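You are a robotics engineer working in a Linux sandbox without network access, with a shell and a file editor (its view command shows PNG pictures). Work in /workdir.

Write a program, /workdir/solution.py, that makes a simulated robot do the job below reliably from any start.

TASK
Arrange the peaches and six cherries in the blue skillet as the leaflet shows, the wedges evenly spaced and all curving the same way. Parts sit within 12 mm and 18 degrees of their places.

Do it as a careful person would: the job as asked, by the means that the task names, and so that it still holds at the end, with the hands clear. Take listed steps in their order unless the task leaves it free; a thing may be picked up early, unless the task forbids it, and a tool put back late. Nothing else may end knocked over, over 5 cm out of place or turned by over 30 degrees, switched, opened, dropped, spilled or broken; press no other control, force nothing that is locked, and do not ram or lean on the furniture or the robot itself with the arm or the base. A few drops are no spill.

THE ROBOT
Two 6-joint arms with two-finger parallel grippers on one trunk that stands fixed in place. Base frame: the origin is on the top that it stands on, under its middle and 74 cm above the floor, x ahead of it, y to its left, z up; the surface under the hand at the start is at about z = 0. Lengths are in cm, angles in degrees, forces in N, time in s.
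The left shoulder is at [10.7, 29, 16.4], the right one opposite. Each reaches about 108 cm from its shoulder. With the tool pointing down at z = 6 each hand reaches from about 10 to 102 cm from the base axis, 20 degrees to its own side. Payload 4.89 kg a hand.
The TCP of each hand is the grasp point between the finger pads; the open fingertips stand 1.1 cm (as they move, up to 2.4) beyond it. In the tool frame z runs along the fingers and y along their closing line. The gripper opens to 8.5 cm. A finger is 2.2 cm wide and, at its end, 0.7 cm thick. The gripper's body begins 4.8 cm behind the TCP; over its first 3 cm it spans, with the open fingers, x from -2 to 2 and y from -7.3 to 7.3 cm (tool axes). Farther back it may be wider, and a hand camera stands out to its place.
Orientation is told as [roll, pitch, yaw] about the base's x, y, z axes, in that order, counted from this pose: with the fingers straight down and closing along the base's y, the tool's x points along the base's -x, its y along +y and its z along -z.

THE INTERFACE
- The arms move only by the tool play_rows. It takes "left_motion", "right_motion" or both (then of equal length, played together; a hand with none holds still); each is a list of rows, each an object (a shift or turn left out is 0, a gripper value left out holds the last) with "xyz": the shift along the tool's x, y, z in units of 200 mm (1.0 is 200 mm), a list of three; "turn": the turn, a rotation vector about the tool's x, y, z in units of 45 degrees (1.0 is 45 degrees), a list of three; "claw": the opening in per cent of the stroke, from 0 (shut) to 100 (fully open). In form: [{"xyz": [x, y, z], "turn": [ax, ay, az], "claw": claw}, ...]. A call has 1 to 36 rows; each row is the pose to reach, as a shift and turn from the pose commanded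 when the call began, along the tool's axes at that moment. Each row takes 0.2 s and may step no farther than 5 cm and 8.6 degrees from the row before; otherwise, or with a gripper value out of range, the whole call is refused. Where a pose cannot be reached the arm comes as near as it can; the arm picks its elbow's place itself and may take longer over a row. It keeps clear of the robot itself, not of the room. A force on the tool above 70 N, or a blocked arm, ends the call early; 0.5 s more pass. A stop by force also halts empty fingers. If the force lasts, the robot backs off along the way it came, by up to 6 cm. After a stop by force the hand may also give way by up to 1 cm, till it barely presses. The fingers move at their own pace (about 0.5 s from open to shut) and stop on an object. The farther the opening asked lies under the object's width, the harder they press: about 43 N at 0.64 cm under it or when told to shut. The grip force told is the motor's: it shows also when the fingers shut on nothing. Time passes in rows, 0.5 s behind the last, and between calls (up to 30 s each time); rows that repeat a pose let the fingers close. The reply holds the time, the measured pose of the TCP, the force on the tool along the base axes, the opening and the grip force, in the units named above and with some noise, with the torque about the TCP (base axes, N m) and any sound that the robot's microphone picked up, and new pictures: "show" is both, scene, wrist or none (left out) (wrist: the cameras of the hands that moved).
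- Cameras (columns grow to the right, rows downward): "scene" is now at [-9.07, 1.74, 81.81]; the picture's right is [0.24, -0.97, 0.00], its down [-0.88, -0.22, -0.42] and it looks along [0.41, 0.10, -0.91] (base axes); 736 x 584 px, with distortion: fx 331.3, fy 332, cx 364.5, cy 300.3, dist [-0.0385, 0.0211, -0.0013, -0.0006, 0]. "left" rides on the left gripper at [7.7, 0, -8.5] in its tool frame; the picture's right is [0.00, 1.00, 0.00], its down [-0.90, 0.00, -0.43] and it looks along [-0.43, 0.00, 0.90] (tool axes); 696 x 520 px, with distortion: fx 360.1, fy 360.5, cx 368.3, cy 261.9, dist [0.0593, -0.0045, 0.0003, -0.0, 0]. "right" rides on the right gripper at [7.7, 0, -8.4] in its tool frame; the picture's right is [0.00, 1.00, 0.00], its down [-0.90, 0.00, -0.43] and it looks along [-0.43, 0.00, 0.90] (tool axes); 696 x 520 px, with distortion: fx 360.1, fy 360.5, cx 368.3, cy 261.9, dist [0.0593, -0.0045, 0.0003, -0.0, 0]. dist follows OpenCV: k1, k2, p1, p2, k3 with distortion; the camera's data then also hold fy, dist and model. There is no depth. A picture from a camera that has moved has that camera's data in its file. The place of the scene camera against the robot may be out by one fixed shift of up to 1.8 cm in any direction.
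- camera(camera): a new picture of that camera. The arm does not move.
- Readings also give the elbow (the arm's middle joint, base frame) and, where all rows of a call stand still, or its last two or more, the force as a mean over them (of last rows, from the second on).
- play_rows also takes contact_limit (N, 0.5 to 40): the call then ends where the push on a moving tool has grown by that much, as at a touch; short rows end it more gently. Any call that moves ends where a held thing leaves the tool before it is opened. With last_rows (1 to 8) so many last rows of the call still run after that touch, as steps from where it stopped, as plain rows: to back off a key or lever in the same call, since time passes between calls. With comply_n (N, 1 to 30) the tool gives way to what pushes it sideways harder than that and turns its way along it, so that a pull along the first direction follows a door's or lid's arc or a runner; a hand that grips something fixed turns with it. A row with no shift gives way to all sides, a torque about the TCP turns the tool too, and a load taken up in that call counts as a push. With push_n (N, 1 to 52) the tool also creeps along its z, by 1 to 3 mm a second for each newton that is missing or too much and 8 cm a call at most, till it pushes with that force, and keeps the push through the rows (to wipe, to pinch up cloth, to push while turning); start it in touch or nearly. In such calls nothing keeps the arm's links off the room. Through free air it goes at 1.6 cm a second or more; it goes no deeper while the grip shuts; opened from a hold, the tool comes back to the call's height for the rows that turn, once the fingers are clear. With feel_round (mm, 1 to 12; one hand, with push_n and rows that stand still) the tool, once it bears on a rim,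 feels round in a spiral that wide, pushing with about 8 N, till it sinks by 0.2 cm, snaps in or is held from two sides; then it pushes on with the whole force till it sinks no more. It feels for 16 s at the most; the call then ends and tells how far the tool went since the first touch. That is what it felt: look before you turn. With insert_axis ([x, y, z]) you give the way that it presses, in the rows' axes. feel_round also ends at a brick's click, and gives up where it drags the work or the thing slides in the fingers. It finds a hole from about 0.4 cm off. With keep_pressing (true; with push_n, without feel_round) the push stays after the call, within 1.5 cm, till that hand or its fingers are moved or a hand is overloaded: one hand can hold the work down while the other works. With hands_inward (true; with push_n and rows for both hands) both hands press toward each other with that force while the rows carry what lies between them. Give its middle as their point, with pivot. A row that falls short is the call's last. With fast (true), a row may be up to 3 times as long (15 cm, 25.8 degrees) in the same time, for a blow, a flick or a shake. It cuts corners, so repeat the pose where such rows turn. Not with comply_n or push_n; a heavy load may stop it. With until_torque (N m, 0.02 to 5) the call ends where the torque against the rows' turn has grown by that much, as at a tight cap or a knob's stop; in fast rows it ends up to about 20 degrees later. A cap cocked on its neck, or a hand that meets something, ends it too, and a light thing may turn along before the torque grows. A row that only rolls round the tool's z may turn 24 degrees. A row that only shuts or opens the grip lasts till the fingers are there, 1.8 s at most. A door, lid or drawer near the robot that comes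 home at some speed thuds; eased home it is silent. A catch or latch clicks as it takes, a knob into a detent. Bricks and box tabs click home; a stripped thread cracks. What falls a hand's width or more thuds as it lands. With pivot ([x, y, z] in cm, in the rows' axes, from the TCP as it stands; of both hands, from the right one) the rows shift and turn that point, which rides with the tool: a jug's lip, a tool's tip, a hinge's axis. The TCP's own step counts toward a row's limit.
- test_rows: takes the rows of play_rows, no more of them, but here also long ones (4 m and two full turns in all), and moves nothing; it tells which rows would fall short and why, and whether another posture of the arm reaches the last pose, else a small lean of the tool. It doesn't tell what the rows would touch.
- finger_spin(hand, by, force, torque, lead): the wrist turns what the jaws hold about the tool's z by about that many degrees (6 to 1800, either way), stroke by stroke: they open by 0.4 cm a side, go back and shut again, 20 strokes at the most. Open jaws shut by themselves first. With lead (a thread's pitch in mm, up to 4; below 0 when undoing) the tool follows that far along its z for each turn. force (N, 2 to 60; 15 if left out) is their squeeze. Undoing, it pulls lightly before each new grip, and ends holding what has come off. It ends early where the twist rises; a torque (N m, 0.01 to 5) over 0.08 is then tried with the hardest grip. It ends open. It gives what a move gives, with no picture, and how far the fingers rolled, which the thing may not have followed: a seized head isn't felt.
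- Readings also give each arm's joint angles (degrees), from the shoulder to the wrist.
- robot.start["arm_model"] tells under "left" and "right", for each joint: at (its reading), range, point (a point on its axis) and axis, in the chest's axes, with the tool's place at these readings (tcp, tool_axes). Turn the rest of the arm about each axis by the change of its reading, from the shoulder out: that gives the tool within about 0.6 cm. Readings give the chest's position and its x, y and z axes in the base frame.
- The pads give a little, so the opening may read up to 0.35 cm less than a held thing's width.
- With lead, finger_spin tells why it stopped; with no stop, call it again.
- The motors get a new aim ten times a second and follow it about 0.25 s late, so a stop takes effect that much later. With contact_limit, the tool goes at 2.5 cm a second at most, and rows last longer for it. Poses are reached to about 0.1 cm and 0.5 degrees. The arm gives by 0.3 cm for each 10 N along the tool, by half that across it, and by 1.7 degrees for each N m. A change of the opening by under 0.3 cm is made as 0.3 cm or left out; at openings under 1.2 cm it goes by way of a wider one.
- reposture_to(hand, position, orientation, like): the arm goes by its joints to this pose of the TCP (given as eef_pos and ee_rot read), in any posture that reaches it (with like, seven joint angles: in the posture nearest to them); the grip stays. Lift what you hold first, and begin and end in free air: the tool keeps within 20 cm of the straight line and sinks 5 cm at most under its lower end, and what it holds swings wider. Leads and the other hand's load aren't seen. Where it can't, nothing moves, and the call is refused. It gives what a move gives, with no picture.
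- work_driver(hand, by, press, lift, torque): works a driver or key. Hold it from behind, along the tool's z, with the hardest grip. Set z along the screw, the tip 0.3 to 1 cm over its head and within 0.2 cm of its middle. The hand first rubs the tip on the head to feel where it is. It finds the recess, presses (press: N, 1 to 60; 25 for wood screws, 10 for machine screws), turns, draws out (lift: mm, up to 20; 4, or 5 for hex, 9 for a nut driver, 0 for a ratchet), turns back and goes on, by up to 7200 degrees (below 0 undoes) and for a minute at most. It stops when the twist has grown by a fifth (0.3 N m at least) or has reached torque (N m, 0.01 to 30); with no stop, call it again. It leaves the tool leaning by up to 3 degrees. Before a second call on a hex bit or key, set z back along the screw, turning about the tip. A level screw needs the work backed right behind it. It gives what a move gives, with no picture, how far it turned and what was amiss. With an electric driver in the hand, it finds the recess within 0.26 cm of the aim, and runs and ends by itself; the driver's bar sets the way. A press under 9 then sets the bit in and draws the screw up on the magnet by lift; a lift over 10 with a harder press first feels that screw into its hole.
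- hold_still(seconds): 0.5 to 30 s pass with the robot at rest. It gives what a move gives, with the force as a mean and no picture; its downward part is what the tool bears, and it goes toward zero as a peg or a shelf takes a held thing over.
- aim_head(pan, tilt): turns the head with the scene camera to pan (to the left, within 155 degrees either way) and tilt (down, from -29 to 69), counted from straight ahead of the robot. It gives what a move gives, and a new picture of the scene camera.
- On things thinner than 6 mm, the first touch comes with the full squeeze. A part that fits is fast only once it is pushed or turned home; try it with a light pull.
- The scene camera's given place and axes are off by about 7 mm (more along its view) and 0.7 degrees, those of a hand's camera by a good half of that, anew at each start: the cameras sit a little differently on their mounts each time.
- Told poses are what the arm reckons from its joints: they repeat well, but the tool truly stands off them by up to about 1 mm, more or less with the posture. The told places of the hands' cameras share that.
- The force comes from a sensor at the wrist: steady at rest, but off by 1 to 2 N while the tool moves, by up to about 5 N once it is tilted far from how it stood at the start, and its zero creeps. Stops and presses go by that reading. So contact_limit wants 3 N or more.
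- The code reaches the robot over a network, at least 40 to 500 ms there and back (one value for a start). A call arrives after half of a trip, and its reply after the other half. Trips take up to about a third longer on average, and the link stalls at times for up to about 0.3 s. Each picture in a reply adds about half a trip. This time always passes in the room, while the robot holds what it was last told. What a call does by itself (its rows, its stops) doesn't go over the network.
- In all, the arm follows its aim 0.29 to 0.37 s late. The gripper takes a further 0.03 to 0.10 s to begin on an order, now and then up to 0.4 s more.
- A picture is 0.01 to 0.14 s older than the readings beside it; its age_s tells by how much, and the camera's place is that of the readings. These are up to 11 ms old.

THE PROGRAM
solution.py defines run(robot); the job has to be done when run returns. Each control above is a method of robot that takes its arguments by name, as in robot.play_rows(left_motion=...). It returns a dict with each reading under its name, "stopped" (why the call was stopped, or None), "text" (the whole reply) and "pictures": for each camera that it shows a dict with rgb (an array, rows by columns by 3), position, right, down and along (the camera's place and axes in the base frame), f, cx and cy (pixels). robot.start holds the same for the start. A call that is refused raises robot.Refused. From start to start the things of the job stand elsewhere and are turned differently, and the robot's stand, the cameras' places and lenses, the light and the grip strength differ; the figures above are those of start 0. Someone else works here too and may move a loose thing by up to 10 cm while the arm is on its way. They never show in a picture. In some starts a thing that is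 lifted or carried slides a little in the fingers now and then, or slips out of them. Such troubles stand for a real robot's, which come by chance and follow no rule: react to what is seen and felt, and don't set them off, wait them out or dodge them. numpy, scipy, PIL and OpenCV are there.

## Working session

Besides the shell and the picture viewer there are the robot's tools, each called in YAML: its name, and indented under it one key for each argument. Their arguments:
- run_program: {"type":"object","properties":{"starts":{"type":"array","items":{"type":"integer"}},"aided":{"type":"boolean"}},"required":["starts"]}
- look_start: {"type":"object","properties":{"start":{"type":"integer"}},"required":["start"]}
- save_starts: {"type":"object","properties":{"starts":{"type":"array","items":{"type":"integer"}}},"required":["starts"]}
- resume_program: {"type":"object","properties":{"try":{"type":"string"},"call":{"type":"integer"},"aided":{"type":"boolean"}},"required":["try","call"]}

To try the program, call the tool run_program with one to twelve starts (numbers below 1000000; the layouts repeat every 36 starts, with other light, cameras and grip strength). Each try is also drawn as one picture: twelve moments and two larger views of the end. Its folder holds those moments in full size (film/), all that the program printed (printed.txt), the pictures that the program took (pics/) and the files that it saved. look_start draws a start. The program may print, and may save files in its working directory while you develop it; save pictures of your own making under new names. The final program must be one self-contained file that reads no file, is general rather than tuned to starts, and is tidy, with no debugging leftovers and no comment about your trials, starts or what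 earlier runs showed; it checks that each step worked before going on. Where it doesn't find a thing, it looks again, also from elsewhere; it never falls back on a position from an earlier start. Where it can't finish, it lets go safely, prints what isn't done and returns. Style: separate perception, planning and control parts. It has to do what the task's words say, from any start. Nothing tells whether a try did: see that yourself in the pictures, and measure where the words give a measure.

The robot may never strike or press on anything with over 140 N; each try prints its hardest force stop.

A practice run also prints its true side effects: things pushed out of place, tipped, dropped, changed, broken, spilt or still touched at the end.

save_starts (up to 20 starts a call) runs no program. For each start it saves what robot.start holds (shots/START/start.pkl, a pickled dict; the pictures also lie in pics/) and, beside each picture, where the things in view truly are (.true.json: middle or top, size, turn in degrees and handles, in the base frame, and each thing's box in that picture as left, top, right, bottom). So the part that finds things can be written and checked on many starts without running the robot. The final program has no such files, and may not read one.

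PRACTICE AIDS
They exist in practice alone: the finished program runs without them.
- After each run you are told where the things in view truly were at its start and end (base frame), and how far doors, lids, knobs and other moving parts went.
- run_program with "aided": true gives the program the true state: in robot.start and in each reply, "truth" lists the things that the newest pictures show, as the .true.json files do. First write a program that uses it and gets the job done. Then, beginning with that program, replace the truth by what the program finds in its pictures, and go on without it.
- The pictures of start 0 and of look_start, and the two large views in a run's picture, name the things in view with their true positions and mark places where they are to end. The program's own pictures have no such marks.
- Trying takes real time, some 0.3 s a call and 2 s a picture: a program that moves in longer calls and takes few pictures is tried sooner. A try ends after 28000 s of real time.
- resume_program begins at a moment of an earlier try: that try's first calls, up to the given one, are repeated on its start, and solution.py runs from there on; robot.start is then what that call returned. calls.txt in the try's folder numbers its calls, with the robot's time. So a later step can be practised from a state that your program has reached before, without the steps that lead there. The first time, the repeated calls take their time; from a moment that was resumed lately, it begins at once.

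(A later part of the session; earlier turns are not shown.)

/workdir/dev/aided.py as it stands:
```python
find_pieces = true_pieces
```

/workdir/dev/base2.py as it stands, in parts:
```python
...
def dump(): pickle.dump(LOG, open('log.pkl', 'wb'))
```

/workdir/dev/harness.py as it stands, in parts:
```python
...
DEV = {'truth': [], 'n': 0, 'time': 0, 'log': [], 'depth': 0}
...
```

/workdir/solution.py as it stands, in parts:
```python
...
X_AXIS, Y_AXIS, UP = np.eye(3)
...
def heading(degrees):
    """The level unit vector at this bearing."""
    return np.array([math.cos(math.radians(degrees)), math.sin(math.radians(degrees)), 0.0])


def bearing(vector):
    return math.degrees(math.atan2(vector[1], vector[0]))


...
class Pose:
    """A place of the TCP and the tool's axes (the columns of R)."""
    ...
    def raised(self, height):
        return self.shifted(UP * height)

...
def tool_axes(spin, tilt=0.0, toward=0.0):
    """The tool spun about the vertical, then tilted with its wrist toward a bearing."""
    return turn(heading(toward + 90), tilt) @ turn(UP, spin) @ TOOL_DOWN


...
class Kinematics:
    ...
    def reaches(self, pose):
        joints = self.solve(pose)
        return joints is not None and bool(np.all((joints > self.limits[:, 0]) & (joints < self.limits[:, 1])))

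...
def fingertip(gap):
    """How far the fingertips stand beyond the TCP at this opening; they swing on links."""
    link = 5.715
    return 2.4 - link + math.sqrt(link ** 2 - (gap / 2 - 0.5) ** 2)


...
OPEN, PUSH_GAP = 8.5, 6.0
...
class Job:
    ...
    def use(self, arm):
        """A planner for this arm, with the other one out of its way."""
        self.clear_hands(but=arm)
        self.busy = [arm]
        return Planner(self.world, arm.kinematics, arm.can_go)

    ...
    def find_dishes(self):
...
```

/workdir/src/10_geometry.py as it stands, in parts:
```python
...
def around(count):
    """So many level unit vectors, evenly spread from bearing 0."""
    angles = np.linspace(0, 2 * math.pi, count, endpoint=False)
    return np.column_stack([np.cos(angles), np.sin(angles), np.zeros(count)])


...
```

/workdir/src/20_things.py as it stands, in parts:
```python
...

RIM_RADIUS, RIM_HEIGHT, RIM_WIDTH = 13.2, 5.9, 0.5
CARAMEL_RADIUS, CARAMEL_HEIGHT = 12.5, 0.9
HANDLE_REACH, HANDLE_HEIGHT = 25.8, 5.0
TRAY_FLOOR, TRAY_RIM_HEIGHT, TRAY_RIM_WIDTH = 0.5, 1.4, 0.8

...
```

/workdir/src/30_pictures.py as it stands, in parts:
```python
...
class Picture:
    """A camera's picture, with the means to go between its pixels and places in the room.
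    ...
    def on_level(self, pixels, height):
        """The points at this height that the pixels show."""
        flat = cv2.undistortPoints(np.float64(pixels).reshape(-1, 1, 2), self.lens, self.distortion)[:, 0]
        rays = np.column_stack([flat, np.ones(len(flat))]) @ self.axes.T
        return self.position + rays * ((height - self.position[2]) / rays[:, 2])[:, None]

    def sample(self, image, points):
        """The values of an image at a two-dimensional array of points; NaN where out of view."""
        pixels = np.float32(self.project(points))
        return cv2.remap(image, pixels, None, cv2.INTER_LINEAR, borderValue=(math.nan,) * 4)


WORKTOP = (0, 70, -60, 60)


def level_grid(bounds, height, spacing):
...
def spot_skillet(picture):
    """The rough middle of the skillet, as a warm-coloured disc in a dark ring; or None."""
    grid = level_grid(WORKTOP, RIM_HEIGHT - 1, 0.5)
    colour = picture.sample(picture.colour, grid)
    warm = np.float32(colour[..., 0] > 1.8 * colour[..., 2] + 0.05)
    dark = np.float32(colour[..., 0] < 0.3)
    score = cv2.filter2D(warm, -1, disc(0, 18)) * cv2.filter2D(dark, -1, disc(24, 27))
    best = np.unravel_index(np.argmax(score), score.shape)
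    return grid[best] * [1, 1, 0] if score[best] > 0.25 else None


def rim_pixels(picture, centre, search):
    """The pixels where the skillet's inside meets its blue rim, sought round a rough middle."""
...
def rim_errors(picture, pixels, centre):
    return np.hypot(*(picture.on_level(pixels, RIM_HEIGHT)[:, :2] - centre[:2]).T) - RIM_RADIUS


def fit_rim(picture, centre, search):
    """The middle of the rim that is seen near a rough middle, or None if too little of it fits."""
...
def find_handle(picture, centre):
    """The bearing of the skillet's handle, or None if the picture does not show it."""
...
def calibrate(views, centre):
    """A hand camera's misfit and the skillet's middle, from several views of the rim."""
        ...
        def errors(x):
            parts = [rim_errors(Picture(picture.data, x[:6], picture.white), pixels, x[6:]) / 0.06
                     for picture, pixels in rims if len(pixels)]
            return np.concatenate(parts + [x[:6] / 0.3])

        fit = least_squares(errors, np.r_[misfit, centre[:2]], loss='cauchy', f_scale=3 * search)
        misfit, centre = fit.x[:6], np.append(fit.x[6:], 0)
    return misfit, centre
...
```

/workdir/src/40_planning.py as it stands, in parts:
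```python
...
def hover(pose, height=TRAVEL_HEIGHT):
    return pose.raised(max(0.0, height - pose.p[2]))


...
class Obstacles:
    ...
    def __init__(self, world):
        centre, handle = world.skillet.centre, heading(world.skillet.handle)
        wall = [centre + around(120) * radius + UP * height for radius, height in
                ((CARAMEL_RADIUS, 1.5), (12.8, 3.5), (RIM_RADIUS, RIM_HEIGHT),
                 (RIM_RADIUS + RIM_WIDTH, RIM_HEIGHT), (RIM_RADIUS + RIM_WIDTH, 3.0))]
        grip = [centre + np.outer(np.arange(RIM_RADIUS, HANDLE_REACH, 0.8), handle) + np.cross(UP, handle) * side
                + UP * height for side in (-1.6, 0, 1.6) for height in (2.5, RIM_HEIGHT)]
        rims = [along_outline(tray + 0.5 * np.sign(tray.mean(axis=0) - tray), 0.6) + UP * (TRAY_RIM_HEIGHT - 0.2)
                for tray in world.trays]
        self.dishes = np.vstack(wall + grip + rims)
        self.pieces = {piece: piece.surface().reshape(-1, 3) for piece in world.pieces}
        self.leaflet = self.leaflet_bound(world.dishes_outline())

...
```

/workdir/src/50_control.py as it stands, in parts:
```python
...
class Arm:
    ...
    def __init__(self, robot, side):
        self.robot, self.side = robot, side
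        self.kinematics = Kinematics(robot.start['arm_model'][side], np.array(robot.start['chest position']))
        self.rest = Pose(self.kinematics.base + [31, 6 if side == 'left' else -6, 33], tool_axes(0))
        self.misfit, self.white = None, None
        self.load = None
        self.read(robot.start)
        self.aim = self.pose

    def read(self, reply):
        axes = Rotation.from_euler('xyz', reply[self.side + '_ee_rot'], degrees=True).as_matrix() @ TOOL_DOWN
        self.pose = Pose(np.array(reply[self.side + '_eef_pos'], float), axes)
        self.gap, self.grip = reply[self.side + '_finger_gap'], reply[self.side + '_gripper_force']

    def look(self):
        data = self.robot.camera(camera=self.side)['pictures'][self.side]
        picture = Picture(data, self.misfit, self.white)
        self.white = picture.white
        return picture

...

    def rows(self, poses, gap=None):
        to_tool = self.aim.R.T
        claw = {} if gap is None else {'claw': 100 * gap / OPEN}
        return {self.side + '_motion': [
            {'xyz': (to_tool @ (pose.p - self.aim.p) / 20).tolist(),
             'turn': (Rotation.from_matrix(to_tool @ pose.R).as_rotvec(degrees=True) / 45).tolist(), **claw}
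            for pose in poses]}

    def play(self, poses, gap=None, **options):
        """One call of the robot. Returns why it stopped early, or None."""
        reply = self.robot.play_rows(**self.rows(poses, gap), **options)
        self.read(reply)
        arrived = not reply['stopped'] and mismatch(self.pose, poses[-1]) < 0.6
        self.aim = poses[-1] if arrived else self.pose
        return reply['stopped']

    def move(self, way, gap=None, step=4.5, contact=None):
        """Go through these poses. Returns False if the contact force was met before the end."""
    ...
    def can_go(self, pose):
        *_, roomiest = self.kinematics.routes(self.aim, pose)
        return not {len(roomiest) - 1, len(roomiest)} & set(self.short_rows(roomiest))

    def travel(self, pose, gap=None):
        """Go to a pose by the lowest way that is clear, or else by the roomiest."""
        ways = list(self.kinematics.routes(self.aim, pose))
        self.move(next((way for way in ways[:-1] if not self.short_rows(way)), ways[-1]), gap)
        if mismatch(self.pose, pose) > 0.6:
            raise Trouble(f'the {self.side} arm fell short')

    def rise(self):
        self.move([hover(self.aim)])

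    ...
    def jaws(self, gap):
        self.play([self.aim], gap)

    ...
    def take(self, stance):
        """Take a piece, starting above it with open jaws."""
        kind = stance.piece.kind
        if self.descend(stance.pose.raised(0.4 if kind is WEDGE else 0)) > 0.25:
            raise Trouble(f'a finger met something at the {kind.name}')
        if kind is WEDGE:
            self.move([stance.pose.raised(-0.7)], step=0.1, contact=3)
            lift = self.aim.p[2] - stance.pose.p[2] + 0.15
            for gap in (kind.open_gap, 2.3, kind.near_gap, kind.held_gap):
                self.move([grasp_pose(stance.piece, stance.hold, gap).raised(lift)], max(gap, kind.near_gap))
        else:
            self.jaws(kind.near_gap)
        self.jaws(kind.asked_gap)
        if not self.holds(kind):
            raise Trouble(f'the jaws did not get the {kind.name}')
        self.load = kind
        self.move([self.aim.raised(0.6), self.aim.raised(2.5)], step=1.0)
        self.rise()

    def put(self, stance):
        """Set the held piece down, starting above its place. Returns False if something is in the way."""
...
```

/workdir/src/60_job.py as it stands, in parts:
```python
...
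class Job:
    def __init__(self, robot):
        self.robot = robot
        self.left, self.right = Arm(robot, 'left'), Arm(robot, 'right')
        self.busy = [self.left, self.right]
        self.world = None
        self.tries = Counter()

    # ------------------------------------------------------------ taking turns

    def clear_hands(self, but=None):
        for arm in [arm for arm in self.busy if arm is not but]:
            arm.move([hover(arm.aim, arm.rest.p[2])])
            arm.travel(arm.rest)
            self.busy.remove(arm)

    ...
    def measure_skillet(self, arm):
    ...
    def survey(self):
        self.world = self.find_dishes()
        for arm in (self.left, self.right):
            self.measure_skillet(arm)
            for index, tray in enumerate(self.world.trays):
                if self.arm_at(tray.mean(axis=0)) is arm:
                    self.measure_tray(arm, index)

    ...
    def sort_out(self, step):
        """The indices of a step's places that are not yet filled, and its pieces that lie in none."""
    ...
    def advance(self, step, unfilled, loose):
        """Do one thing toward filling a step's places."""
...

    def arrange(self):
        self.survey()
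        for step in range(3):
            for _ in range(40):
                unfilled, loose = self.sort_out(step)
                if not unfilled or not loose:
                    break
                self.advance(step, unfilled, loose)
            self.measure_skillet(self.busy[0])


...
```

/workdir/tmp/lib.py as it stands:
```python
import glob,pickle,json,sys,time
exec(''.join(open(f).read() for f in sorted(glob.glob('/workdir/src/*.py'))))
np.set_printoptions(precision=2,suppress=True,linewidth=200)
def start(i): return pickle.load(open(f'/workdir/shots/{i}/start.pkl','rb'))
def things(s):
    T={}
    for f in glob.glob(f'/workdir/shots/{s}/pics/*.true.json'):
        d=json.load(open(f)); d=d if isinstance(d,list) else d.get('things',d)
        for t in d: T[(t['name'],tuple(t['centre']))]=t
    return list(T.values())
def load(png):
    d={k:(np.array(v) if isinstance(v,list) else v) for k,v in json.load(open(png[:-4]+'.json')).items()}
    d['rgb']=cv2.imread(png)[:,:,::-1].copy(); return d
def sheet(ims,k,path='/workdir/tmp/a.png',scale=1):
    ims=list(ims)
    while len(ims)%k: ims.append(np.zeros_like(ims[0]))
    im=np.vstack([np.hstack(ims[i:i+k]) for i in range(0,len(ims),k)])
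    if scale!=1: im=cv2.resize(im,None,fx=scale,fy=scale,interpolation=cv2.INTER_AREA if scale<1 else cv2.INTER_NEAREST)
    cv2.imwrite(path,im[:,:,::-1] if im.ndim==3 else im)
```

```bash
cd /workdir && cat > tmp/v4.py <<'E'
exec(open('/workdir/tmp/lib.py').read())
D='/workdir/runs/030_start13/pics/'
groups=[['012_left','021_left','034_left','130_left','125_left'],['046_right','051_right','062_right','093_right','098_right']]
mis0=[np.array([-0.06,1.5,-0.81,0.74,-0.24,-0.08]),np.array([0.46,1.,-1.63,0.49,0.07,0.12])]
c0=np.array([34.85,-3.05,0])
rims=[]
for g,names in enumerate(groups):
    views=[Picture(load(D+n+'.png')) for n in names]
    for v in views:
        p=Picture(v.data,mis0[g],views[0].white); px=rim_pixels(p,c0,1.0); rims.append((g,p,px)); print(len(px))
def err(x):
    out=[]
    for g,p,px in rims:
        q=Picture(p.data,x[6*g:6*g+6],p.white)
        out.append((np.hypot(*(q.on_level(px,x[15])[:,:2]-x[12:14]).T)-x[14])/0.04)
    return np.concatenate(out+[x[:12]/0.3])
f=least_squares(err,np.r_[np.zeros(12),c0[:2],13.2,5.9],loss='cauchy',f_scale=3)
print(f.x, np.percentile(np.abs(f.fun),[50,80,95])*0.04)
E
python3 tmp/v4.py; grep -rl "skillet" runs/*/printed.txt | head; grep -h -o "skillet[^}]*" runs/*/printed.txt | head
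```

```text
95
79
78
79
32
102
81
80
66
100
[ 0.01  0.44 -0.13 -0.29 -0.36 -0.22 -0.24  0.2  -0.93  0.02  2.2  -3.73 34.84 -3.02 13.43  4.63] [0.02 0.05 0.08]
runs/028_start0/printed.txt
runs/030_start13/printed.txt
skillet' in t['name']][0]; print(S)
skillet [34.76 -3.08] -41.1 real 173
```

```bash
cd /workdir && cat > tmp/ba.py <<'E'
exec(open('/workdir/tmp/lib.py').read())
import itertools
def rays(p,px):
    flat=cv2.undistortPoints(np.float64(px).reshape(-1,1,2),p.lens,p.distortion)[:,0]
    r=np.column_stack([flat,np.ones(len(flat))])@p.axes.T
    return r/np.linalg.norm(r,axis=1)[:,None]
def selfcal(files):
    views=[load(f) for f in files]
    sift=cv2.SIFT_create(contrastThreshold=0.015); K=[]
    for v in views:
        g=cv2.cvtColor(v['rgb'],cv2.COLOR_RGB2GRAY); K.append(sift.detectAndCompute(g,None))
    P=[Picture(v,None,np.ones(3)) for v in views]; M=[]
    for i,j in itertools.combinations(range(len(views)),2):
        if np.linalg.norm(P[i].position-P[j].position)<3: continue
        m=[a for a,b in cv2.BFMatcher().knnMatch(K[i][1],K[j][1],k=2) if a.distance<0.7*b.distance]
        a=np.array([K[i][0][x.queryIdx].pt for x in m]); b=np.array([K[j][0][x.trainIdx].pt for x in m])
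        if len(m)<3: continue
        ok=np.linalg.norm(a-b,axis=1)>5
        M.append((i,j,a[ok],b[ok]))
    def err(x):
        Q=[Picture(v,x,np.ones(3)) for v in views]; out=[]
        for i,j,a,b in M:
            if not len(a): continue
            ra,rb=rays(Q[i],a),rays(Q[j],b); t=Q[j].position-Q[i].position
            n=np.cross(t,ra); n/=np.linalg.norm(n,axis=1)[:,None]
            out.append(np.sum(n*rb,axis=1)*360)
        return np.concatenate(out)
    x=np.zeros(6)
    for sc in (8,3,1,0.5):
        f=least_squares(err,x,loss='cauchy',f_scale=sc); x=f.x
    print('matches',len(f.fun),'inl',np.sum(np.abs(f.fun)<1),'misfit',x)
    return x
if __name__=='__main__':
    D='/workdir/runs/030_start13/pics/'
    for side in ('left','right'):
        files=sorted(glob.glob(D+'*_%s.png'%side)); mis=selfcal(files)
        names={'left':['012_left','021_left','034_left','130_left','125_left'],'right':['046_right','051_right','062_right','093_right','098_right']}[side]
        mis0={'left':np.array([-0.06,1.5,-0.81,0.74,-0.24,-0.08]),'right':np.array([0.46,1.,-1.63,0.49,0.07,0.12])}[side]
        c0=np.array([34.85,-3.05,0]); rims=[]
        w=Picture(load(D+names[0]+'.png')).white
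        for n in names:
            p=Picture(load(D+n+'.png'),mis0,w); rims.append((Picture(p.data,mis,w),rim_pixels(p,c0,1.0)))
        def e(x): return np.concatenate([(np.hypot(*(q.on_level(px,x[3])[:,:2]-x[:2]).T)-x[2])/0.04 for q,px in rims])
        f=least_squares(e,[34.85,-3.05,13.2,5.9],loss='cauchy',f_scale=3); print(f.x,np.percentile(np.abs(f.fun),[50,80,95])*0.04)
E
python3 tmp/ba.py
```

```text
matches 2005 inl 677 misfit [ 0.01  0.47 -0.18 -0.11 -0.4  -0.04]
[34.8  -3.07 13.51  4.51] [0.01 0.03 0.05]
matches 1462 inl 506 misfit [ 0.47  0.38 -1.7  -0.25  0.09 -0.11]
[34.95 -3.03 13.45  5.4 ] [0.02 0.03 0.07]
```

```bash
cd /workdir && for d in runs/*; do echo -n "$(basename $d):$(ls $d/pics/*_left.png 2>/dev/null | wc -l)/$(ls $d/pics/*_right.png 2>/dev/null| wc -l) "; done; echo; cat runs/028_start0/printed.txt | head -20; cat dev/e26.py | head -50
```

```text
002_start1:1/1 004_start0:5/10 005_start0:17/1 006_start0:25/1 007_start0:2/1 007_start3:2/1 007_start4:1/13 008_start4:1/1 009_start0:2/1 009_start13:2/1 010_start0:2/1 010_start13:2/1 010_start15:12/1 011_start0:2/1 011_start15:2/1 012_start0:1/1 013_start0:3/1 014_start0:3/1 014_start15:3/1 015_start0:12/1 015_start13:12/1 015_start15:12/1 015_start26:11/1 016_start0:12/1 016_start15:12/1 017_start0:1/1 018_start15:11/1 019_start0:12/1 019_start15:12/1 020_start34:13/19 021_start0:13/2 021_start34:13/2 022_start0:22/24 022_start15:22/24 022_start49:20/24 023_start0:1/29 023_start15:1/29 023_start49:1/29 024_start0:1/9 024_start49:1/9 025_start0:1/16 026_start0:1/2 026_start49:1/2 027_start0:1/6 027_start49:1/6 028_start0:1/2 029_start19:2/1 029_start34:2/1 029_start7:2/1 030_start13:12/9 
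Traceback (most recent call last):
  File "solution.py", line 207, in run
    S=[t for t in r['truth'] if 'skillet' in t['name']][0]; print(S)
      ~~~~~~~~~~~~~~~~~~~~~~~~~~~~~~~~~~~~~~~~~~~~~~~~~^^^
IndexError: list index out of range


np.set_printoptions(precision=1, suppress=True, linewidth=200)
def solve_from(k,pose,seed=(0,0,130,-50,-90,0)):
    joints=np.array(seed,float)
    joints[0]=k.zero[0]+wrap(bearing(pose.p-k.base)-bearing(k.tool.p-k.base))*k.axes[0,2]-10
    for _ in range(60):
        now,points,axes=k.forward(joints)
        error=np.r_[pose.p-now.p,30*(now.back-pose.back)]
        if np.linalg.norm(error)<0.05:
            roll=pose.R[:,0]@now.R[:,:2]; joints[-1]=wrap(joints[-1]+bearing(roll)*np.sign(axes[-1]@now.R[:,2])); return joints
        J=np.vstack([np.cross(axes,now.p-points).T,30*np.cross(axes,-now.back).T])[:,:-1]
        step=np.degrees(np.linalg.solve(J.T@J+np.eye(5),J.T@error)); joints[:-1]+=step*min(1,20/np.abs(step).max())
def run(robot):
    import re
    job=Job(robot); job.clear_hands(); L=job.left; k=L.kinematics
    L.travel(Pose(np.array([30,27,26.]),tool_axes(0)),OPEN); T=robot.camera(camera='left')['truth']+robot.start['truth']; W=[]
    for t in T:
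        if t['name']=='peach wedge' and all(apart(t['centre'],w.at)>1 for w in W): W.append(Piece(WEDGE,np.array([*t['centre'][:2],0.5]),t['yaw']))
    W.sort(key=lambda w:apart(w.at,k.base))
    def verdict(way):
        t=robot.test_rows(**L.rows(way))['text']
        if 'fall short' not in t: return 'ok'
        m=re.search(r'short by ([0-9.]+) cm and ([0-9.]+)',t)
        return ('P' if 'another posture' in t else 'x')+('body' if 'body' in t else 'joint' if 'joint' in t else '?')+m.group(1)+'/'+m.group(2)
    A={w:[verdict([hover(p),p]) for h in WEDGE_HOLDS for p in [grasp_pose(w,h,3)]] for w in W}
    B={w:[] for w in W}
    for spin in (0,180):
        pose=Pose(np.array([36,30,24.]),tool_axes(spin-10,26,80)); q=solve_from(k,pose)
        rpy=Rotation.from_matrix(pose.R@TOOL_DOWN).as_euler('xyz',degrees=True)
        try:
            t0=robot.hold_still(seconds=0.5)['time']
            r=robot.reposture_to(hand='left',position=pose.p.tolist(),orientation=rpy.tolist(),like=np.insert(q,2,0).tolist())
            L.read(r); L.aim=L.pose; print('repost',q,r['left_joint angles'],r['stopped'],round(r['time']-t0,1)); robot.camera(camera='scene')
        except robot.Refused as e: print('refused',q,str(e)[:300]); continue
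        for w in W:
            p=grasp_pose(w,WEDGE_HOLDS[spin//180],3); q=solve_from(k,p); B[w].append(verdict([hover(p),p])+('' if q is None else '[%d %d]'%(q[2],q[5])))
    for w in W: print(w.at[:2],w.yaw,*A[w],'|',*B[w])
```

```bash
cd /workdir && python3 - <<'E'
import pickle
L=pickle.load(open('runs/030_start13/log.pkl','rb'))
seen=set()
for l in L:
    for t in l['truth'] or []:
        if t['name'] not in ('peach wedge','candied cherry','peach half') and t['name'] not in seen: seen.add(t['name']); print(l['n'],t)
import glob,json
for f in glob.glob('shots/*/pics/*.true.json')+glob.glob('start0/pics/*.true.json')+glob.glob('runs/*/pics/*.true.json'):
    d=json.load(open(f)); d=d if isinstance(d,list) else d.get('things',d)
    for t in d:
        if 'skillet' in t['name']: print(f,t['size'],t['centre'])
E
```

```text
7 {'name': 'fruit platter', 'centre': [39.8, 28.6, 0.6], 'size': [30.0, 21.0, 1.2], 'yaw': -88.0, 'tilt': 0, 'foot_top_z': [0.0, 1.2]}
7 {'name': 'garnish dish', 'centre': [24.4, -27.7, 0.6], 'size': [23.0, 12.5, 1.2], 'yaw': -93.0, 'tilt': 0, 'foot_top_z': [0.0, 1.2]}
11 {'name': 'blue skillet', 'centre': [39.2, -6.9, 3.0], 'size': [39.5, 27.4, 5.9], 'yaw': -42.0, 'tilt': 0, 'foot_top_z': [0.0, 5.9], 'handles': [[49.4, -16.0, 4.6]]}
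11 {'name': 'peach cake leaflet', 'centre': [63.6, 13.9, 13.3], 'size': [42.0, 19.3, 26.5], 'yaw': -89.0, 'tilt': 0, 'foot_top_z': [0.0, 26.5]}
shots/30/pics/000_scene.true.json [39.5, 27.4, 5.9] [39.2, -6.9, 3.0]
shots/30/pics/000_right.true.json [39.5, 27.4, 5.9] [39.2, -6.9, 3.0]
shots/30/pics/000_left.true.json [39.5, 27.4, 5.9] [39.2, -6.9, 3.0]
```

```bash
cd /workdir && python3 - <<'E'
import re
s=open('src/50_control.py').read()
old=s[s.index("    def rows(self"):s.index("    def play(self")]
new='''    def rows(self, poses, gap=None):
        """The poses as rows. Their turns run on past half a turn, as the way through them does."""
        to_tool, rows, before = self.aim.R.T, [], np.zeros(3)
        for pose in poses:
            swing = Rotation.from_matrix(to_tool @ pose.R).as_rotvec(degrees=True)
            other_way = swing * (1 - 360 / max(np.linalg.norm(swing), 1e-9))
            before = min(swing, other_way, key=lambda vector: np.linalg.norm(vector - before) + 1e-3 * np.linalg.norm(vector))
            rows.append({'xyz': (to_tool @ (pose.p - self.aim.p) / 20).tolist(), 'turn': (before / 45).tolist()})
            if gap is not None:
                rows[-1]['claw'] = 100 * gap / OPEN
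        return {self.side + '_motion': rows}

'''
new=new.replace('''            other_way = swing * (1 - 360 / max(np.linalg.norm(swing), 1e-9))
            before = min(swing, other_way, key=lambda vector: np.linalg.norm(vector - before) + 1e-3 * np.linalg.norm(vector))
''','''            if np.linalg.norm(swing - before) > 180:
                swing *= 1 - 360 / np.linalg.norm(swing)
            before = swing
''').replace("(before / 45)","(swing / 45)")
s=s.replace(old,new); open('src/50_control.py','w').write(s)
E
cat > dev/e27.py <<'E'
def _run(robot):
    job=Job(robot); job.world=job.find_dishes(); c=job.world.skillet.centre
    for arm in (job.left,job.right):
        pl=job.use(arm)
        base=bearing(c-arm.kinematics.base)
        for spin,tilt,tow,h,off in [(0,0,0,26,0),(0,25,90,20,4),(0,25,-90,20,4),(0,25,180,20,4),(-120,0,0,16,0),(-120,25,180,16,3),(120,0,0,16,0),(120,20,120,14,3),(0,0,0,12,0)]:
            pose=Pose(c+UP*h+off*heading(base+tow),tool_axes(base+spin,tilt,base+tow))
            if not(arm.kinematics.reaches(pose) and arm.can_go(pose)): print('skip',spin,tilt,tow); continue
            try: arm.travel(pose,OPEN); arm.look()
            except robot.Refused as e: print('refused',spin,tilt,str(e)[:200])
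    arm=job.right
    for t in DEV['truth']:
        if 'skil' in t['name']: print(t); c=np.array(t['centre'])*[1,1,0]-6.05*heading(t['yaw'])
    pose=Pose(c+heading(-100)*13.5+UP*12,tool_axes(-10)); arm.travel(pose,0)
    arm.move([pose.raised(-3)]); arm.move([pose.raised(-7)],step=0.15,contact=3); print('rim',arm.pose.p[2]-fingertip(0),arm.gap); arm.rise()
E
cat src/*.py dev/harness.py dev/aided.py dev/e27.py > solution.py
```

```text
(no output)
```

run_program:
  starts: [13,0]
  aided: true

```text
start 13: the program ran to its end; ended at 90 s after 89 calls; force stops 0; side effects: none; picture: runs/031_start13/film.png
truly, at the start (base frame, cm): peach wedge middle [34.7, 39.4, 1.1], turned 2.0 degrees; peach wedge middle [34.9, 33.9, 1.1], turned 7.0 degrees; peach wedge middle [35.2, 28.4, 1.1], turned -4.0 degrees; peach wedge middle [35.4, 22.9, 1.1], turned 6.0 degrees; peach wedge middle [35.7, 17.4, 1.1], turned 4.0 degrees; peach wedge middle [43.9, 39.8, 1.1], turned -3.0 degrees; peach wedge middle [44.1, 34.3, 1.1], turned 8.0 degrees; peach wedge middle [44.4, 28.8, 1.1], turned 0.0 degrees; peach wedge middle [44.6, 23.3, 1.1], turned 0.0 degrees; peach wedge middle [44.8, 17.8, 1.1], turned 8.0 degrees; peach half middle [24.8, -20.9, 1.7], turned -93.0 degrees; candied cherry middle [22.0, -26.9, 1.3], turned -93.0 degrees; candied cherry middle [21.8, -31.3, 1.3], turned -43.0 degrees; candied cherry middle [21.6, -35.7, 1.3], turned 7.0 degrees; candied cherry middle [26.8, -27.2, 1.3], turned 57.0 degrees; candied cherry middle [26.6, -31.6, 1.3], turned 107.0 degrees
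truly, at the end (base frame, cm): peach wedge middle [34.7, 39.4, 1.1], turned 2.0 degrees; peach wedge middle [34.9, 33.9, 1.1], turned 7.0 degrees; peach wedge middle [35.2, 28.4, 1.1], turned -4.0 degrees; peach wedge middle [35.4, 22.9, 1.1], turned 6.0 degrees; peach wedge middle [35.7, 17.4, 1.1], turned 4.0 degrees; peach wedge middle [43.9, 39.8, 1.1], turned -3.0 degrees; peach wedge middle [44.1, 34.3, 1.1], turned 8.0 degrees; peach wedge middle [44.4, 28.8, 1.1], turned 0.0 degrees; peach wedge middle [44.6, 23.3, 1.1], turned 0.0 degrees; peach wedge middle [44.8, 17.8, 1.1], turned 8.0 degrees; peach half middle [24.8, -20.9, 1.7], turned -93.0 degrees; candied cherry middle [22.0, -26.9, 1.3], turned -93.0 degrees; candied cherry middle [21.8, -31.3, 1.3], turned -43.0 degrees; candied cherry middle [21.6, -35.7, 1.3], turned 7.0 degrees; candied cherry middle [26.8, -27.2, 1.3], turned 57.0 degrees; candied cherry middle [26.6, -31.6, 1.3], turned 107.0 degrees
{'name': 'blue skillet', 'centre': [39.2, -6.9, 3.0], 'size': [39.5, 27.4, 5.9], 'yaw': -42.0, 'tilt': 0, 'foot_top_z': [0.0, 5.9], 'handles': [[49.4, -16.0, 4.6]]}
rim 4.771914281340917 0.0
skillet [35.  -2.5] -41.6 real 110

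start 0: the program ran to its end; ended at 111 s after 89 calls; force stops 0; side effects: none; picture: runs/031_start0/film.png
truly, at the start (base frame, cm): peach wedge middle [35.4, 42.4, 1.1], turned -12.0 degrees; peach wedge middle [34.2, 37.0, 1.1], turned -8.0 degrees; peach wedge middle [33.1, 31.6, 1.1], turned -18.0 degrees; peach wedge middle [31.9, 26.2, 1.1], turned -9.0 degrees; peach wedge middle [30.7, 20.9, 1.1], turned -11.0 degrees; peach wedge middle [44.4, 40.4, 1.1], turned -18.0 degrees; peach wedge middle [43.2, 35.0, 1.1], turned -7.0 degrees; peach wedge middle [42.1, 29.6, 1.1], turned -15.0 degrees; peach wedge middle [40.9, 24.3, 1.1], turned -15.0 degrees; peach wedge middle [39.7, 18.9, 1.1], turned -7.0 degrees; peach half middle [14.7, -14.0, 1.7], turned -54.0 degrees; candied cherry middle [16.3, -20.4, 1.3], turned -54.0 degrees; candied cherry middle [18.9, -24.0, 1.3], turned -4.0 degrees; candied cherry middle [21.4, -27.6, 1.3], turned 46.0 degrees; candied cherry middle [20.2, -17.6, 1.3], turned 96.0 degrees; candied cherry middle [22.8, -21.2, 1.3], turned 146.0 degrees
truly, at the end (base frame, cm): peach wedge middle [35.4, 42.4, 1.1], turned -12.0 degrees; peach wedge middle [34.2, 37.0, 1.1], turned -8.0 degrees; peach wedge middle [33.1, 31.6, 1.1], turned -18.0 degrees; peach wedge middle [31.9, 26.2, 1.1], turned -9.0 degrees; peach wedge middle [30.7, 20.9, 1.1], turned -11.0 degrees; peach wedge middle [44.4, 40.4, 1.1], turned -18.0 degrees; peach wedge middle [43.2, 35.0, 1.1], turned -7.0 degrees; peach wedge middle [42.1, 29.6, 1.1], turned -15.0 degrees; peach wedge middle [40.9, 24.3, 1.1], turned -15.0 degrees; peach wedge middle [39.7, 18.9, 1.1], turned -7.0 degrees; peach half middle [14.7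, -14.0, 1.7], turned -54.0 degrees; candied cherry middle [16.3, -20.4, 1.3], turned -54.0 degrees; candied cherry middle [18.9, -24.0, 1.3], turned -4.0 degrees; candied cherry middle [21.4, -27.6, 1.3], turned 46.0 degrees; candied cherry middle [20.2, -17.6, 1.3], turned 96.0 degrees; candied cherry middle [22.8, -21.2, 1.3], turned 146.0 degrees
rim 4.741914281340918 0.0
skillet [36.5 -3. ] -42.1 real 126
```

```bash
cd /workdir && cat > tmp/v5.py <<'E'
exec(open('/workdir/tmp/ba.py').read().split("if __name__")[0])
for run,c0 in (('031_start13',[34.8,-3.0,0]),('031_start0',None)):
    D='/workdir/runs/'+run+'/pics/'
    for side in ('left','right'):
        files=sorted(glob.glob(D+'*_%s.png'%side))[1:]; mis=selfcal(files)
        RIM_HEIGHT=4.7; RIM_RADIUS=13.4
        p0=Picture(load(files[0]),mis); c0=fit_rim(p0,spot_skillet(p0),2.0); rims=[]
        for f in files:
            p=Picture(load(f),mis,p0.white); rims.append((p,rim_pixels(p,c0,0.8)))
        def e(x): return np.concatenate([(np.hypot(*(q.on_level(px,x[3])[:,:2]-x[:2]).T)-x[2])/0.04 for q,px in rims])
        f=least_squares(e,[*c0[:2],13.2,5.9],loss='cauchy',f_scale=3); print(run,side,f.x,np.percentile(np.abs(f.fun),[50,80,95])*0.04,[len(r[1]) for r in rims])
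        c=np.append(f.x[:2],0)
        for HANDLE_HEIGHT in (4.0,4.5,5.0): print(HANDLE_HEIGHT,np.array([find_handle(p,c) or 0 for p,_ in rims]))
        pickle.dump((mis,c),open(f'/workdir/tmp/cal_{run}_{side}.pkl','wb'))
E
python3 tmp/v5.py
```

```text
matches 3299 inl 2273 misfit [-0.08  0.45 -0.14 -0.13 -0.18 -0.24]
031_start13 left [34.79 -3.07 13.52  4.47] [0.02 0.04 0.06] [99, 86, 87, 85, 80, 93, 78, 81, 74]
4.0 [-41.92 -42.38 -41.64 -42.12   0.     0.     0.     0.   -41.88]
4.5 [-41.79 -41.81 -41.89 -41.84   0.     0.     0.     0.     0.  ]
5.0 [-41.7  -41.29 -42.3  -41.59   0.     0.     0.     0.     0.  ]
matches 3024 inl 1999 misfit [ 0.43  0.01 -1.   -0.3   0.18 -0.23]
031_start13 right [34.96 -3.01 13.52  4.51] [0.02 0.04 0.07] [99, 86, 87, 85, 83, 91, 84, 77, 77]
4.0 [-41.63 -41.58   0.     0.   -42.14 -41.76   0.     0.     0.  ]
4.5 [-42.   -42.11   0.     0.   -41.84 -42.01   0.     0.     0.  ]
5.0 [-42.37 -42.6    0.     0.   -41.62 -42.19   0.     0.     0.  ]
matches 4525 inl 3628 misfit [ 0.12 -0.09  0.63 -0.24 -0.29  0.28]
031_start0 left [34.93 -3.   13.54  4.43] [0.03 0.07 0.1 ] [93, 86, 69, 80, 86, 100, 80, 78, 57]
4.0 [-42.68 -43.23 -42.31 -42.8    0.     0.     0.     0.   -42.78]
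4.5 [-42.52 -42.51 -42.59 -42.42   0.     0.     0.     0.     0.  ]
5.0 [-42.39 -41.87 -42.88 -42.23 152.46   0.     0.     0.     0.  ]
matches 4984 inl 3961 misfit [ 0.02  0.26  0.76 -0.02 -0.21  0.16]
031_start0 right [34.88 -2.91 13.52  4.54] [0.02 0.05 0.07] [92, 63, 85, 79, 76, 61, 84, 74, 54]
4.0 [-41.89 -41.78   0.     0.   -42.51 -42.05   0.     0.     0.  ]
4.5 [-42.13 -42.19   0.     0.   -42.14 -42.18   0.     0.     0.  ]
5.0 [-42.54 -42.65   0.     0.   -41.84 -42.41   0.     0.     0.  ]
```

```bash
cd /workdir && cat > tmp/v6.py <<'E'
exec(open('/workdir/tmp/lib.py').read())
run='031_start13'; D='/workdir/runs/'+run+'/pics/'; ims=[]
mis,c=pickle.load(open(f'/workdir/tmp/cal_{run}_left.pkl','rb'))
files=sorted(glob.glob(D+'*_left.png'))[1:]
w=Picture(load(files[0])).white
for f in files:
    p=Picture(load(f),mis,w); radii=np.arange(10,14,0.04)
    col=p.sample(p.colour,c+UP*0.9+around(72)[:,None]*radii[:,None]); red=col[...,0]; out=[]
    for pr in red:
        if np.isnan(pr).any() or pr[:10].min()<0.3: continue
        g=np.diff(cv2.GaussianBlur(pr[None],(9,1),1.5)[0]); out.append(radii[np.argmin(g)])
    print(len(out),np.percentile(out,[10,50,90]) if out else '')
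E
python3 tmp/v6.py
```

```text
66 [12.12 12.16 12.2 ]
59 [12.12 12.16 12.2 ]
60 [12.12 12.16 12.16]
50 [12.12 12.16 12.16]
58 [12.08 12.14 12.2 ]
69 [12.08 12.12 12.24]
56 [12.12 12.16 12.2 ]
66 [11.86 12.16 12.2 ]
54 [12.09 12.12 12.16]
```

```bash
cd /workdir && python3 - <<'E'
def sub(path,a,b):
    s=open(path).read(); assert s.count(a)==1,(path,a,s.count(a)); open(path,'w').write(s.replace(a,b))
sub('src/20_things.py','''RIM_RADIUS, RIM_HEIGHT, RIM_WIDTH = 13.2, 5.9, 0.5
CARAMEL_RADIUS, CARAMEL_HEIGHT = 12.5, 0.9
HANDLE_REACH, HANDLE_HEIGHT = 25.8, 5.0
TRAY_FLOOR, TRAY_RIM_HEIGHT, TRAY_RIM_WIDTH = 0.5, 1.4, 0.8''','''RIM_RADIUS, RIM_HEIGHT, RIM_WIDTH = 13.52, 4.5, 0.35
CARAMEL_RADIUS, CARAMEL_HEIGHT = 12.15, 0.9
HANDLE_REACH, HANDLE_HEIGHT, HANDLE_TOP = 25.8, 4.5, 5.9
TRAY_FLOOR, TRAY_RIM_HEIGHT, TRAY_RIM_WIDTH = 0.5, 1.3, 0.8''')
sub('src/40_planning.py','''                ((CARAMEL_RADIUS, 1.5), (12.8, 3.5), (RIM_RADIUS, RIM_HEIGHT),
                 (RIM_RADIUS + RIM_WIDTH, RIM_HEIGHT), (RIM_RADIUS + RIM_WIDTH, 3.0))]''','''                ((CARAMEL_RADIUS, 1.3), (12.6, 2.9), (13.2, RIM_HEIGHT + 0.3),
                 (RIM_RADIUS + RIM_WIDTH, RIM_HEIGHT + 0.3), (RIM_RADIUS, 2.5))]''')
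sub('src/40_planning.py','for height in (2.5, RIM_HEIGHT)]','for height in (2.5, HANDLE_TOP)]')
sub('src/40_planning.py','(TRAY_RIM_HEIGHT - 0.2)','(TRAY_RIM_HEIGHT - 0.1)')
sub('src/30_pictures.py','''            parts = [rim_errors(Picture(picture.data, x[:6], picture.white), pixels, x[6:]) / 0.06
                     for picture, pixels in rims if len(pixels)]
            return np.concatenate(parts + [x[:6] / 0.3])

        fit = least_squares(errors, np.r_[misfit, centre[:2]], loss='cauchy', f_scale=3 * search)
''','''            parts = [rim_errors(Picture(picture.data, x[:6], picture.white), pixels, x[6:])
                     for picture, pixels in rims if len(pixels)]
            return np.concatenate([search * np.arctan(part / search * 4) / 0.4 for part in parts] + [x[:6] / USUAL_MISFIT])

        fit = least_squares(errors, np.r_[misfit, centre[:2]])
''')
sub('src/30_pictures.py','WORKTOP = (0, 70, -60, 60)\n','WORKTOP = (0, 70, -60, 60)\nUSUAL_MISFIT = np.array([0.3, 0.3, 0.7, 0.3, 0.3, 0.3])\n')
sub('src/30_pictures.py','RIM_HEIGHT - 1, 0.5)','RIM_HEIGHT - 0.5, 0.5)')
s=open('src/60_job.py').read()
s=s[:s.index("    def arrange(self):")]+'''    def recover(self):
        """Free the working hand after a trouble, and have the worktop looked over again."""
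        for arm in self.busy:
            if arm.load:
                arm.travel(hover(arm.taken_from.pose))
                arm.put(arm.taken_from)
            arm.jaws(max(arm.gap, min(arm.gap + 1.2, OPEN)))
            arm.rise()
        self.survey()

    def fill(self, step):
        """Fill the places of one step. Returns whether any fruit had to be moved."""
        moved, troubled, inspected = False, False, False
        for _ in range(40):
            try:
                if troubled:
                    self.recover()
                    troubled = False
                unfilled, loose = self.sort_out(step)
                if unfilled and loose:
                    moved, inspected = True, False
                    self.advance(step, unfilled, loose)
                elif moved and not inspected:
                    self.measure_skillet(self.busy[0])
                    inspected = True
                else:
                    break
            except Trouble as trouble:
                print(f'{trouble}; looking again')
                troubled = True
                self.troubles += 1
                if self.troubles > 6: raise
        return moved

    def arrange(self):
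        self.survey()
        for _ in range(3):
            if not any([self.fill(step) for step in range(3)]):
                break


def run(robot):
    job = Job(robot)
    try:
        job.arrange()
    finally:
        job.clear_hands()
'''
s=s.replace("        self.tries = Counter()\n","        self.tries = Counter()\n        self.troubles = 0\n")
s=s.replace('''        self.world = self.find_dishes()
        for arm in (self.left, self.right):
            self.measure_skillet(arm)
''','''        self.world = self.find_dishes()
        for arm in (self.left, self.right):
            self.measure_skillet(arm)
''')
open('src/60_job.py','w').write(s)
sub('src/50_control.py','        self.load = kind\n','        self.load, self.taken_from = kind, stance\n')
sub('src/50_control.py','        self.load = None\n        self.read(robot.start)','        self.load, self.taken_from = None, None\n        self.read(robot.start)')
E
python3 tmp/t1.py 2>&1 | tail -40 | cut -c1-150; cat > tmp/v7.py <<'E'
exec(open('/workdir/tmp/lib.py').read())
D='/workdir/runs/030_start13/pics/'
for names in (['012_left','021_left','034_left'],['046_right','051_right','062_right']):
    views=[Picture(load(D+n+'.png')) for n in names]
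    for v in views: v.white=views[0].white
    rough=spot_skillet(views[0]); c=fit_rim(views[0],rough,2.0)
    mis,cc=calibrate(views,c); print(mis,cc)
    if 'left' in names[0]:
        for n in ('125_left','130_left'): print(fit_rim(Picture(load(D+n+'.png'),mis,views[0].white),cc,0.8))
E
python3 tmp/v7.py
```

```text
2 [36. -2.] [36.98 -1.72] 67 0.17 0.25 -43.5 [([39.0, -29.0], 23.2, 12.8), ([30.0, 34.0], 21.7, 31.2)] 0.06
3 no rim [30.  -7.5  0. ] 8
3 [30.  -7.5] [30.  -7.5] 8 0.65 0.41 -41.4 [([34.0, 28.0], 20.9, 29.9), ([27.0, -40.0], 22.9, 12.2)] 0.06
4 [30.  -7.5] [30.43 -7.82] 43 -0.02 0.09 -41.7 [([26.0, -35.0], 23.1, 12.5), ([31.0, 28.0], 21.1, 30.0)] 0.05
5 [36.   1.5] [36.19  1.71] 77 0.17 0.20 -41.1 [([35.0, 35.0], 30.8, 21.8), ([29.0, -24.0], 23.2, 12.8)] 0.05
6 [29.5 -1.5] [30.   -1.64] 30 0.01 0.06 -41.8 [([34.0, 32.0], 21.1, 30.0), ([26.0, -27.0], 12.3, 23.0)] 0.05
7 [33.5 -2.5] [33.98 -2.42] 50 -0.04 0.09 -40.9 [([38.0, -35.0], 12.5, 22.9), ([26.0, 31.0], 30.0, 21.0)] 0.05
8 [34.5  7.5] [34.17  7.21] 62 -0.08 0.13 -41.0 [([34.0, 43.0], 28.9, 21.0), ([20.0, -16.0], 12.4, 22.8)] 0.05
9 no rim [34.5 -2.   0. ] 21
9 [34.5 -2. ] [34.5 -2. ] 20 -0.16 0.28 -41.9 [([36.0, 30.0], 29.8, 21.1), ([22.0, -27.0], 22.3, 12.3)] 0.05
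10 [36.5 -2.5] [36.59 -2.33] 36 0.07 0.14 -41.8 [([37.0, -36.0], 23.6, 12.8), ([29.0, 31.0], 21.5, 30.4)] 0.05
11 [36. -4.] [36.06 -3.83] 21 0.04 0.13 -41.6 [([30.0, 28.0], 21.4, 30.2), ([26.0, -29.0], 12.7, 23.2)] 0.05
12 [30. -9.] [30.07 -8.86] 102 -0.05 0.07 -41.1 [([24.0, -37.0], 23.4, 12.6), ([30.0, 24.0], 21.1, 29.8)] 0.05
13 [35. -3.] [35.55 -2.89] 56 -0.06 0.15 -41.1 [([40.0, 29.0], 30.0, 21.1), ([25.0, -27.0], 12.4, 22.7)] 0.05
14 [34.   6.5] [34.09  6.54] 69 -0.08 0.23 -41.4 [([33.0, 39.0], 25.5, 21.0), ([15.0, -20.0], 22.7, 12.3)] 0.06
15 [36.  8.] [36.37  8.47] 37 0.02 0.25 -42.1 [([41.0, 44.0], 21.7, 30.6), ([22.0, -21.0], 23.5, 12.7)] 0.05
16 [33. -3.] [33.42 -3.5 ] 33 -0.03 0.21 -41.8 [([32.0, 29.0], 29.6, 20.7), ([26.0, -34.0], 22.5, 12.1)] 0.05
17 [35.5 -2.5] [36.49 -2.25] 43 0.03 0.08 -42.0 [([34.0, 32.0], 21.0, 30.1), ([22.0, -31.0], 23.1, 12.6)] 0.05
18 no rim [28.  -2.5  0. ] 6
18 [28.  -2.5] [28.  -2.5] 6 -0.26 0.05 -41.3 [([30.0, -29.0], 22.5, 11.9), ([29.0, 32.0], 20.4, 29.1)] 0.05
19 [35.5  7. ] [35.83  7.3 ] 47 0.10 0.17 -42.5 [([33.0, 41.0], 12.0, 30.4), ([18.0, -22.0], 12.7, 23.3)] 0.06
20 [33.5 -2.5] [34.34 -2.58] 26 0.01 0.07 -43.0 [([32.0, -36.0], 12.3, 22.9), ([32.0, 33.0], 21.2, 30.5)] 0.05
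21 [30.5 -1.5] [31.13 -1.84] 74 0.07 0.07 -41.9 [([28.0, 33.0], 30.3, 21.3), ([28.0, -29.0], 23.3, 12.5)] 0.06
22 [30.  -3.5] [30.63 -3.65] 66 0.11 0.12 -41.6 [([33.0, -31.0], 23.3, 12.7), ([31.0, 29.0], 21.5, 30.8)] 0.05
23 no rim [36.  8.  0.] 17
23 [36.  8.] [36.  8.] 17 0.03 0.11 -42.3 [([34.0, 42.0], 14.7, 29.8), ([21.0, -14.0], 23.0, 12.5)] 0.05
24 [30. -8.] [30.88 -8.15] 27 0.05 0.12 -41.7 [([33.0, -36.0], 23.4, 12.4), ([29.0, 24.0], 21.2, 29.9)] 0.05
25 [33.5 -4.5] [34.44 -4.23] 89 0.09 0.06 -41.9 [([29.0, 31.0], 21.2, 30.3), ([20.0, -24.0], 23.3, 12.6)] 0.05
26 no rim [35.  -7.5  0. ] 18
26 [35.  -7.5] [35.  -7.5] 18 -0.39 0.39 -41.4 [([41.0, -40.0], 12.3, 22.6), ([37.0, 24.0], 29.7, 20.9)] 0.05
27 no rim [36.  2.  0.] 6
27 [36.  2.] [36.  2.] 6 -0.27 0.10 -42.6 [([35.0, 35.0], 29.8, 20.9), ([28.0, -31.0], 12.3, 22.8)] 0.05
28 [34.5  2.5] [34.78  2.44] 46 0.07 0.13 -41.9 [([30.0, 37.0], 21.2, 30.5), ([15.0, -23.0], 12.6, 23.1)] 0.05
29 [31.  -8.5] [32.11 -8.83] 79 -0.05 0.07 -41.8 [([25.0, -36.0], 12.5, 23.0), ([28.0, 27.0], 21.0, 29.9)] 0.06
30 [34.5 -1.5] [35.31 -1.69] 33 -0.04 0.12 -40.9 [([28.0, 33.0], 29.7, 20.9), ([26.0, -30.0], 12.4, 22.8)] 0.05
31 [35.   9.5] [35.3   9.81] 49 0.05 0.08 -41.0 [([35.0, 42.0], 29.0, 21.6), ([22.0, -19.0], 12.6, 23.0)] 0.05
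32 [33.  -4.5] [33.93 -4.72] 72 -0.05 0.18 -41.6 [([29.0, -36.0], 22.9, 12.3), ([29.0, 31.0], 21.0, 29.7)] 0.06
33 [29.  -7.5] [29.44 -7.9 ] 34 -0.06 0.17 -42.5 [([28.0, -37.0], 22.8, 12.2), ([30.0, 28.0], 29.6, 20.9)] 0.06
34 [36. -8.] [35.86 -8.45] 75 0.10 0.09 -41.7 [([23.0, -32.0], 12.7, 12.8), ([27.0, 24.0], 30.2, 21.4)] 0.05
35 [32.5 -1.5] [33.18 -1.47] 72 -0.04 0.06 -41.5 [([31.0, -36.0], 12.5, 22.9), ([25.0, 31.0], 21.1, 30.1)] 0.05
[-0.05  0.42 -0.17 -0.24 -0.24 -0.17] [34.8  -3.05  0.  ]
[34.79 -3.09  0.  ]
[34.8  -3.03  0.  ]
[ 0.43 -0.02 -0.99 -0.34  0.18 -0.02] [34.95 -3.    0.  ]
```

```bash
cd /workdir && cat src/*.py dev/harness.py dev/aided.py > solution.py
```

```text
(no output)
```

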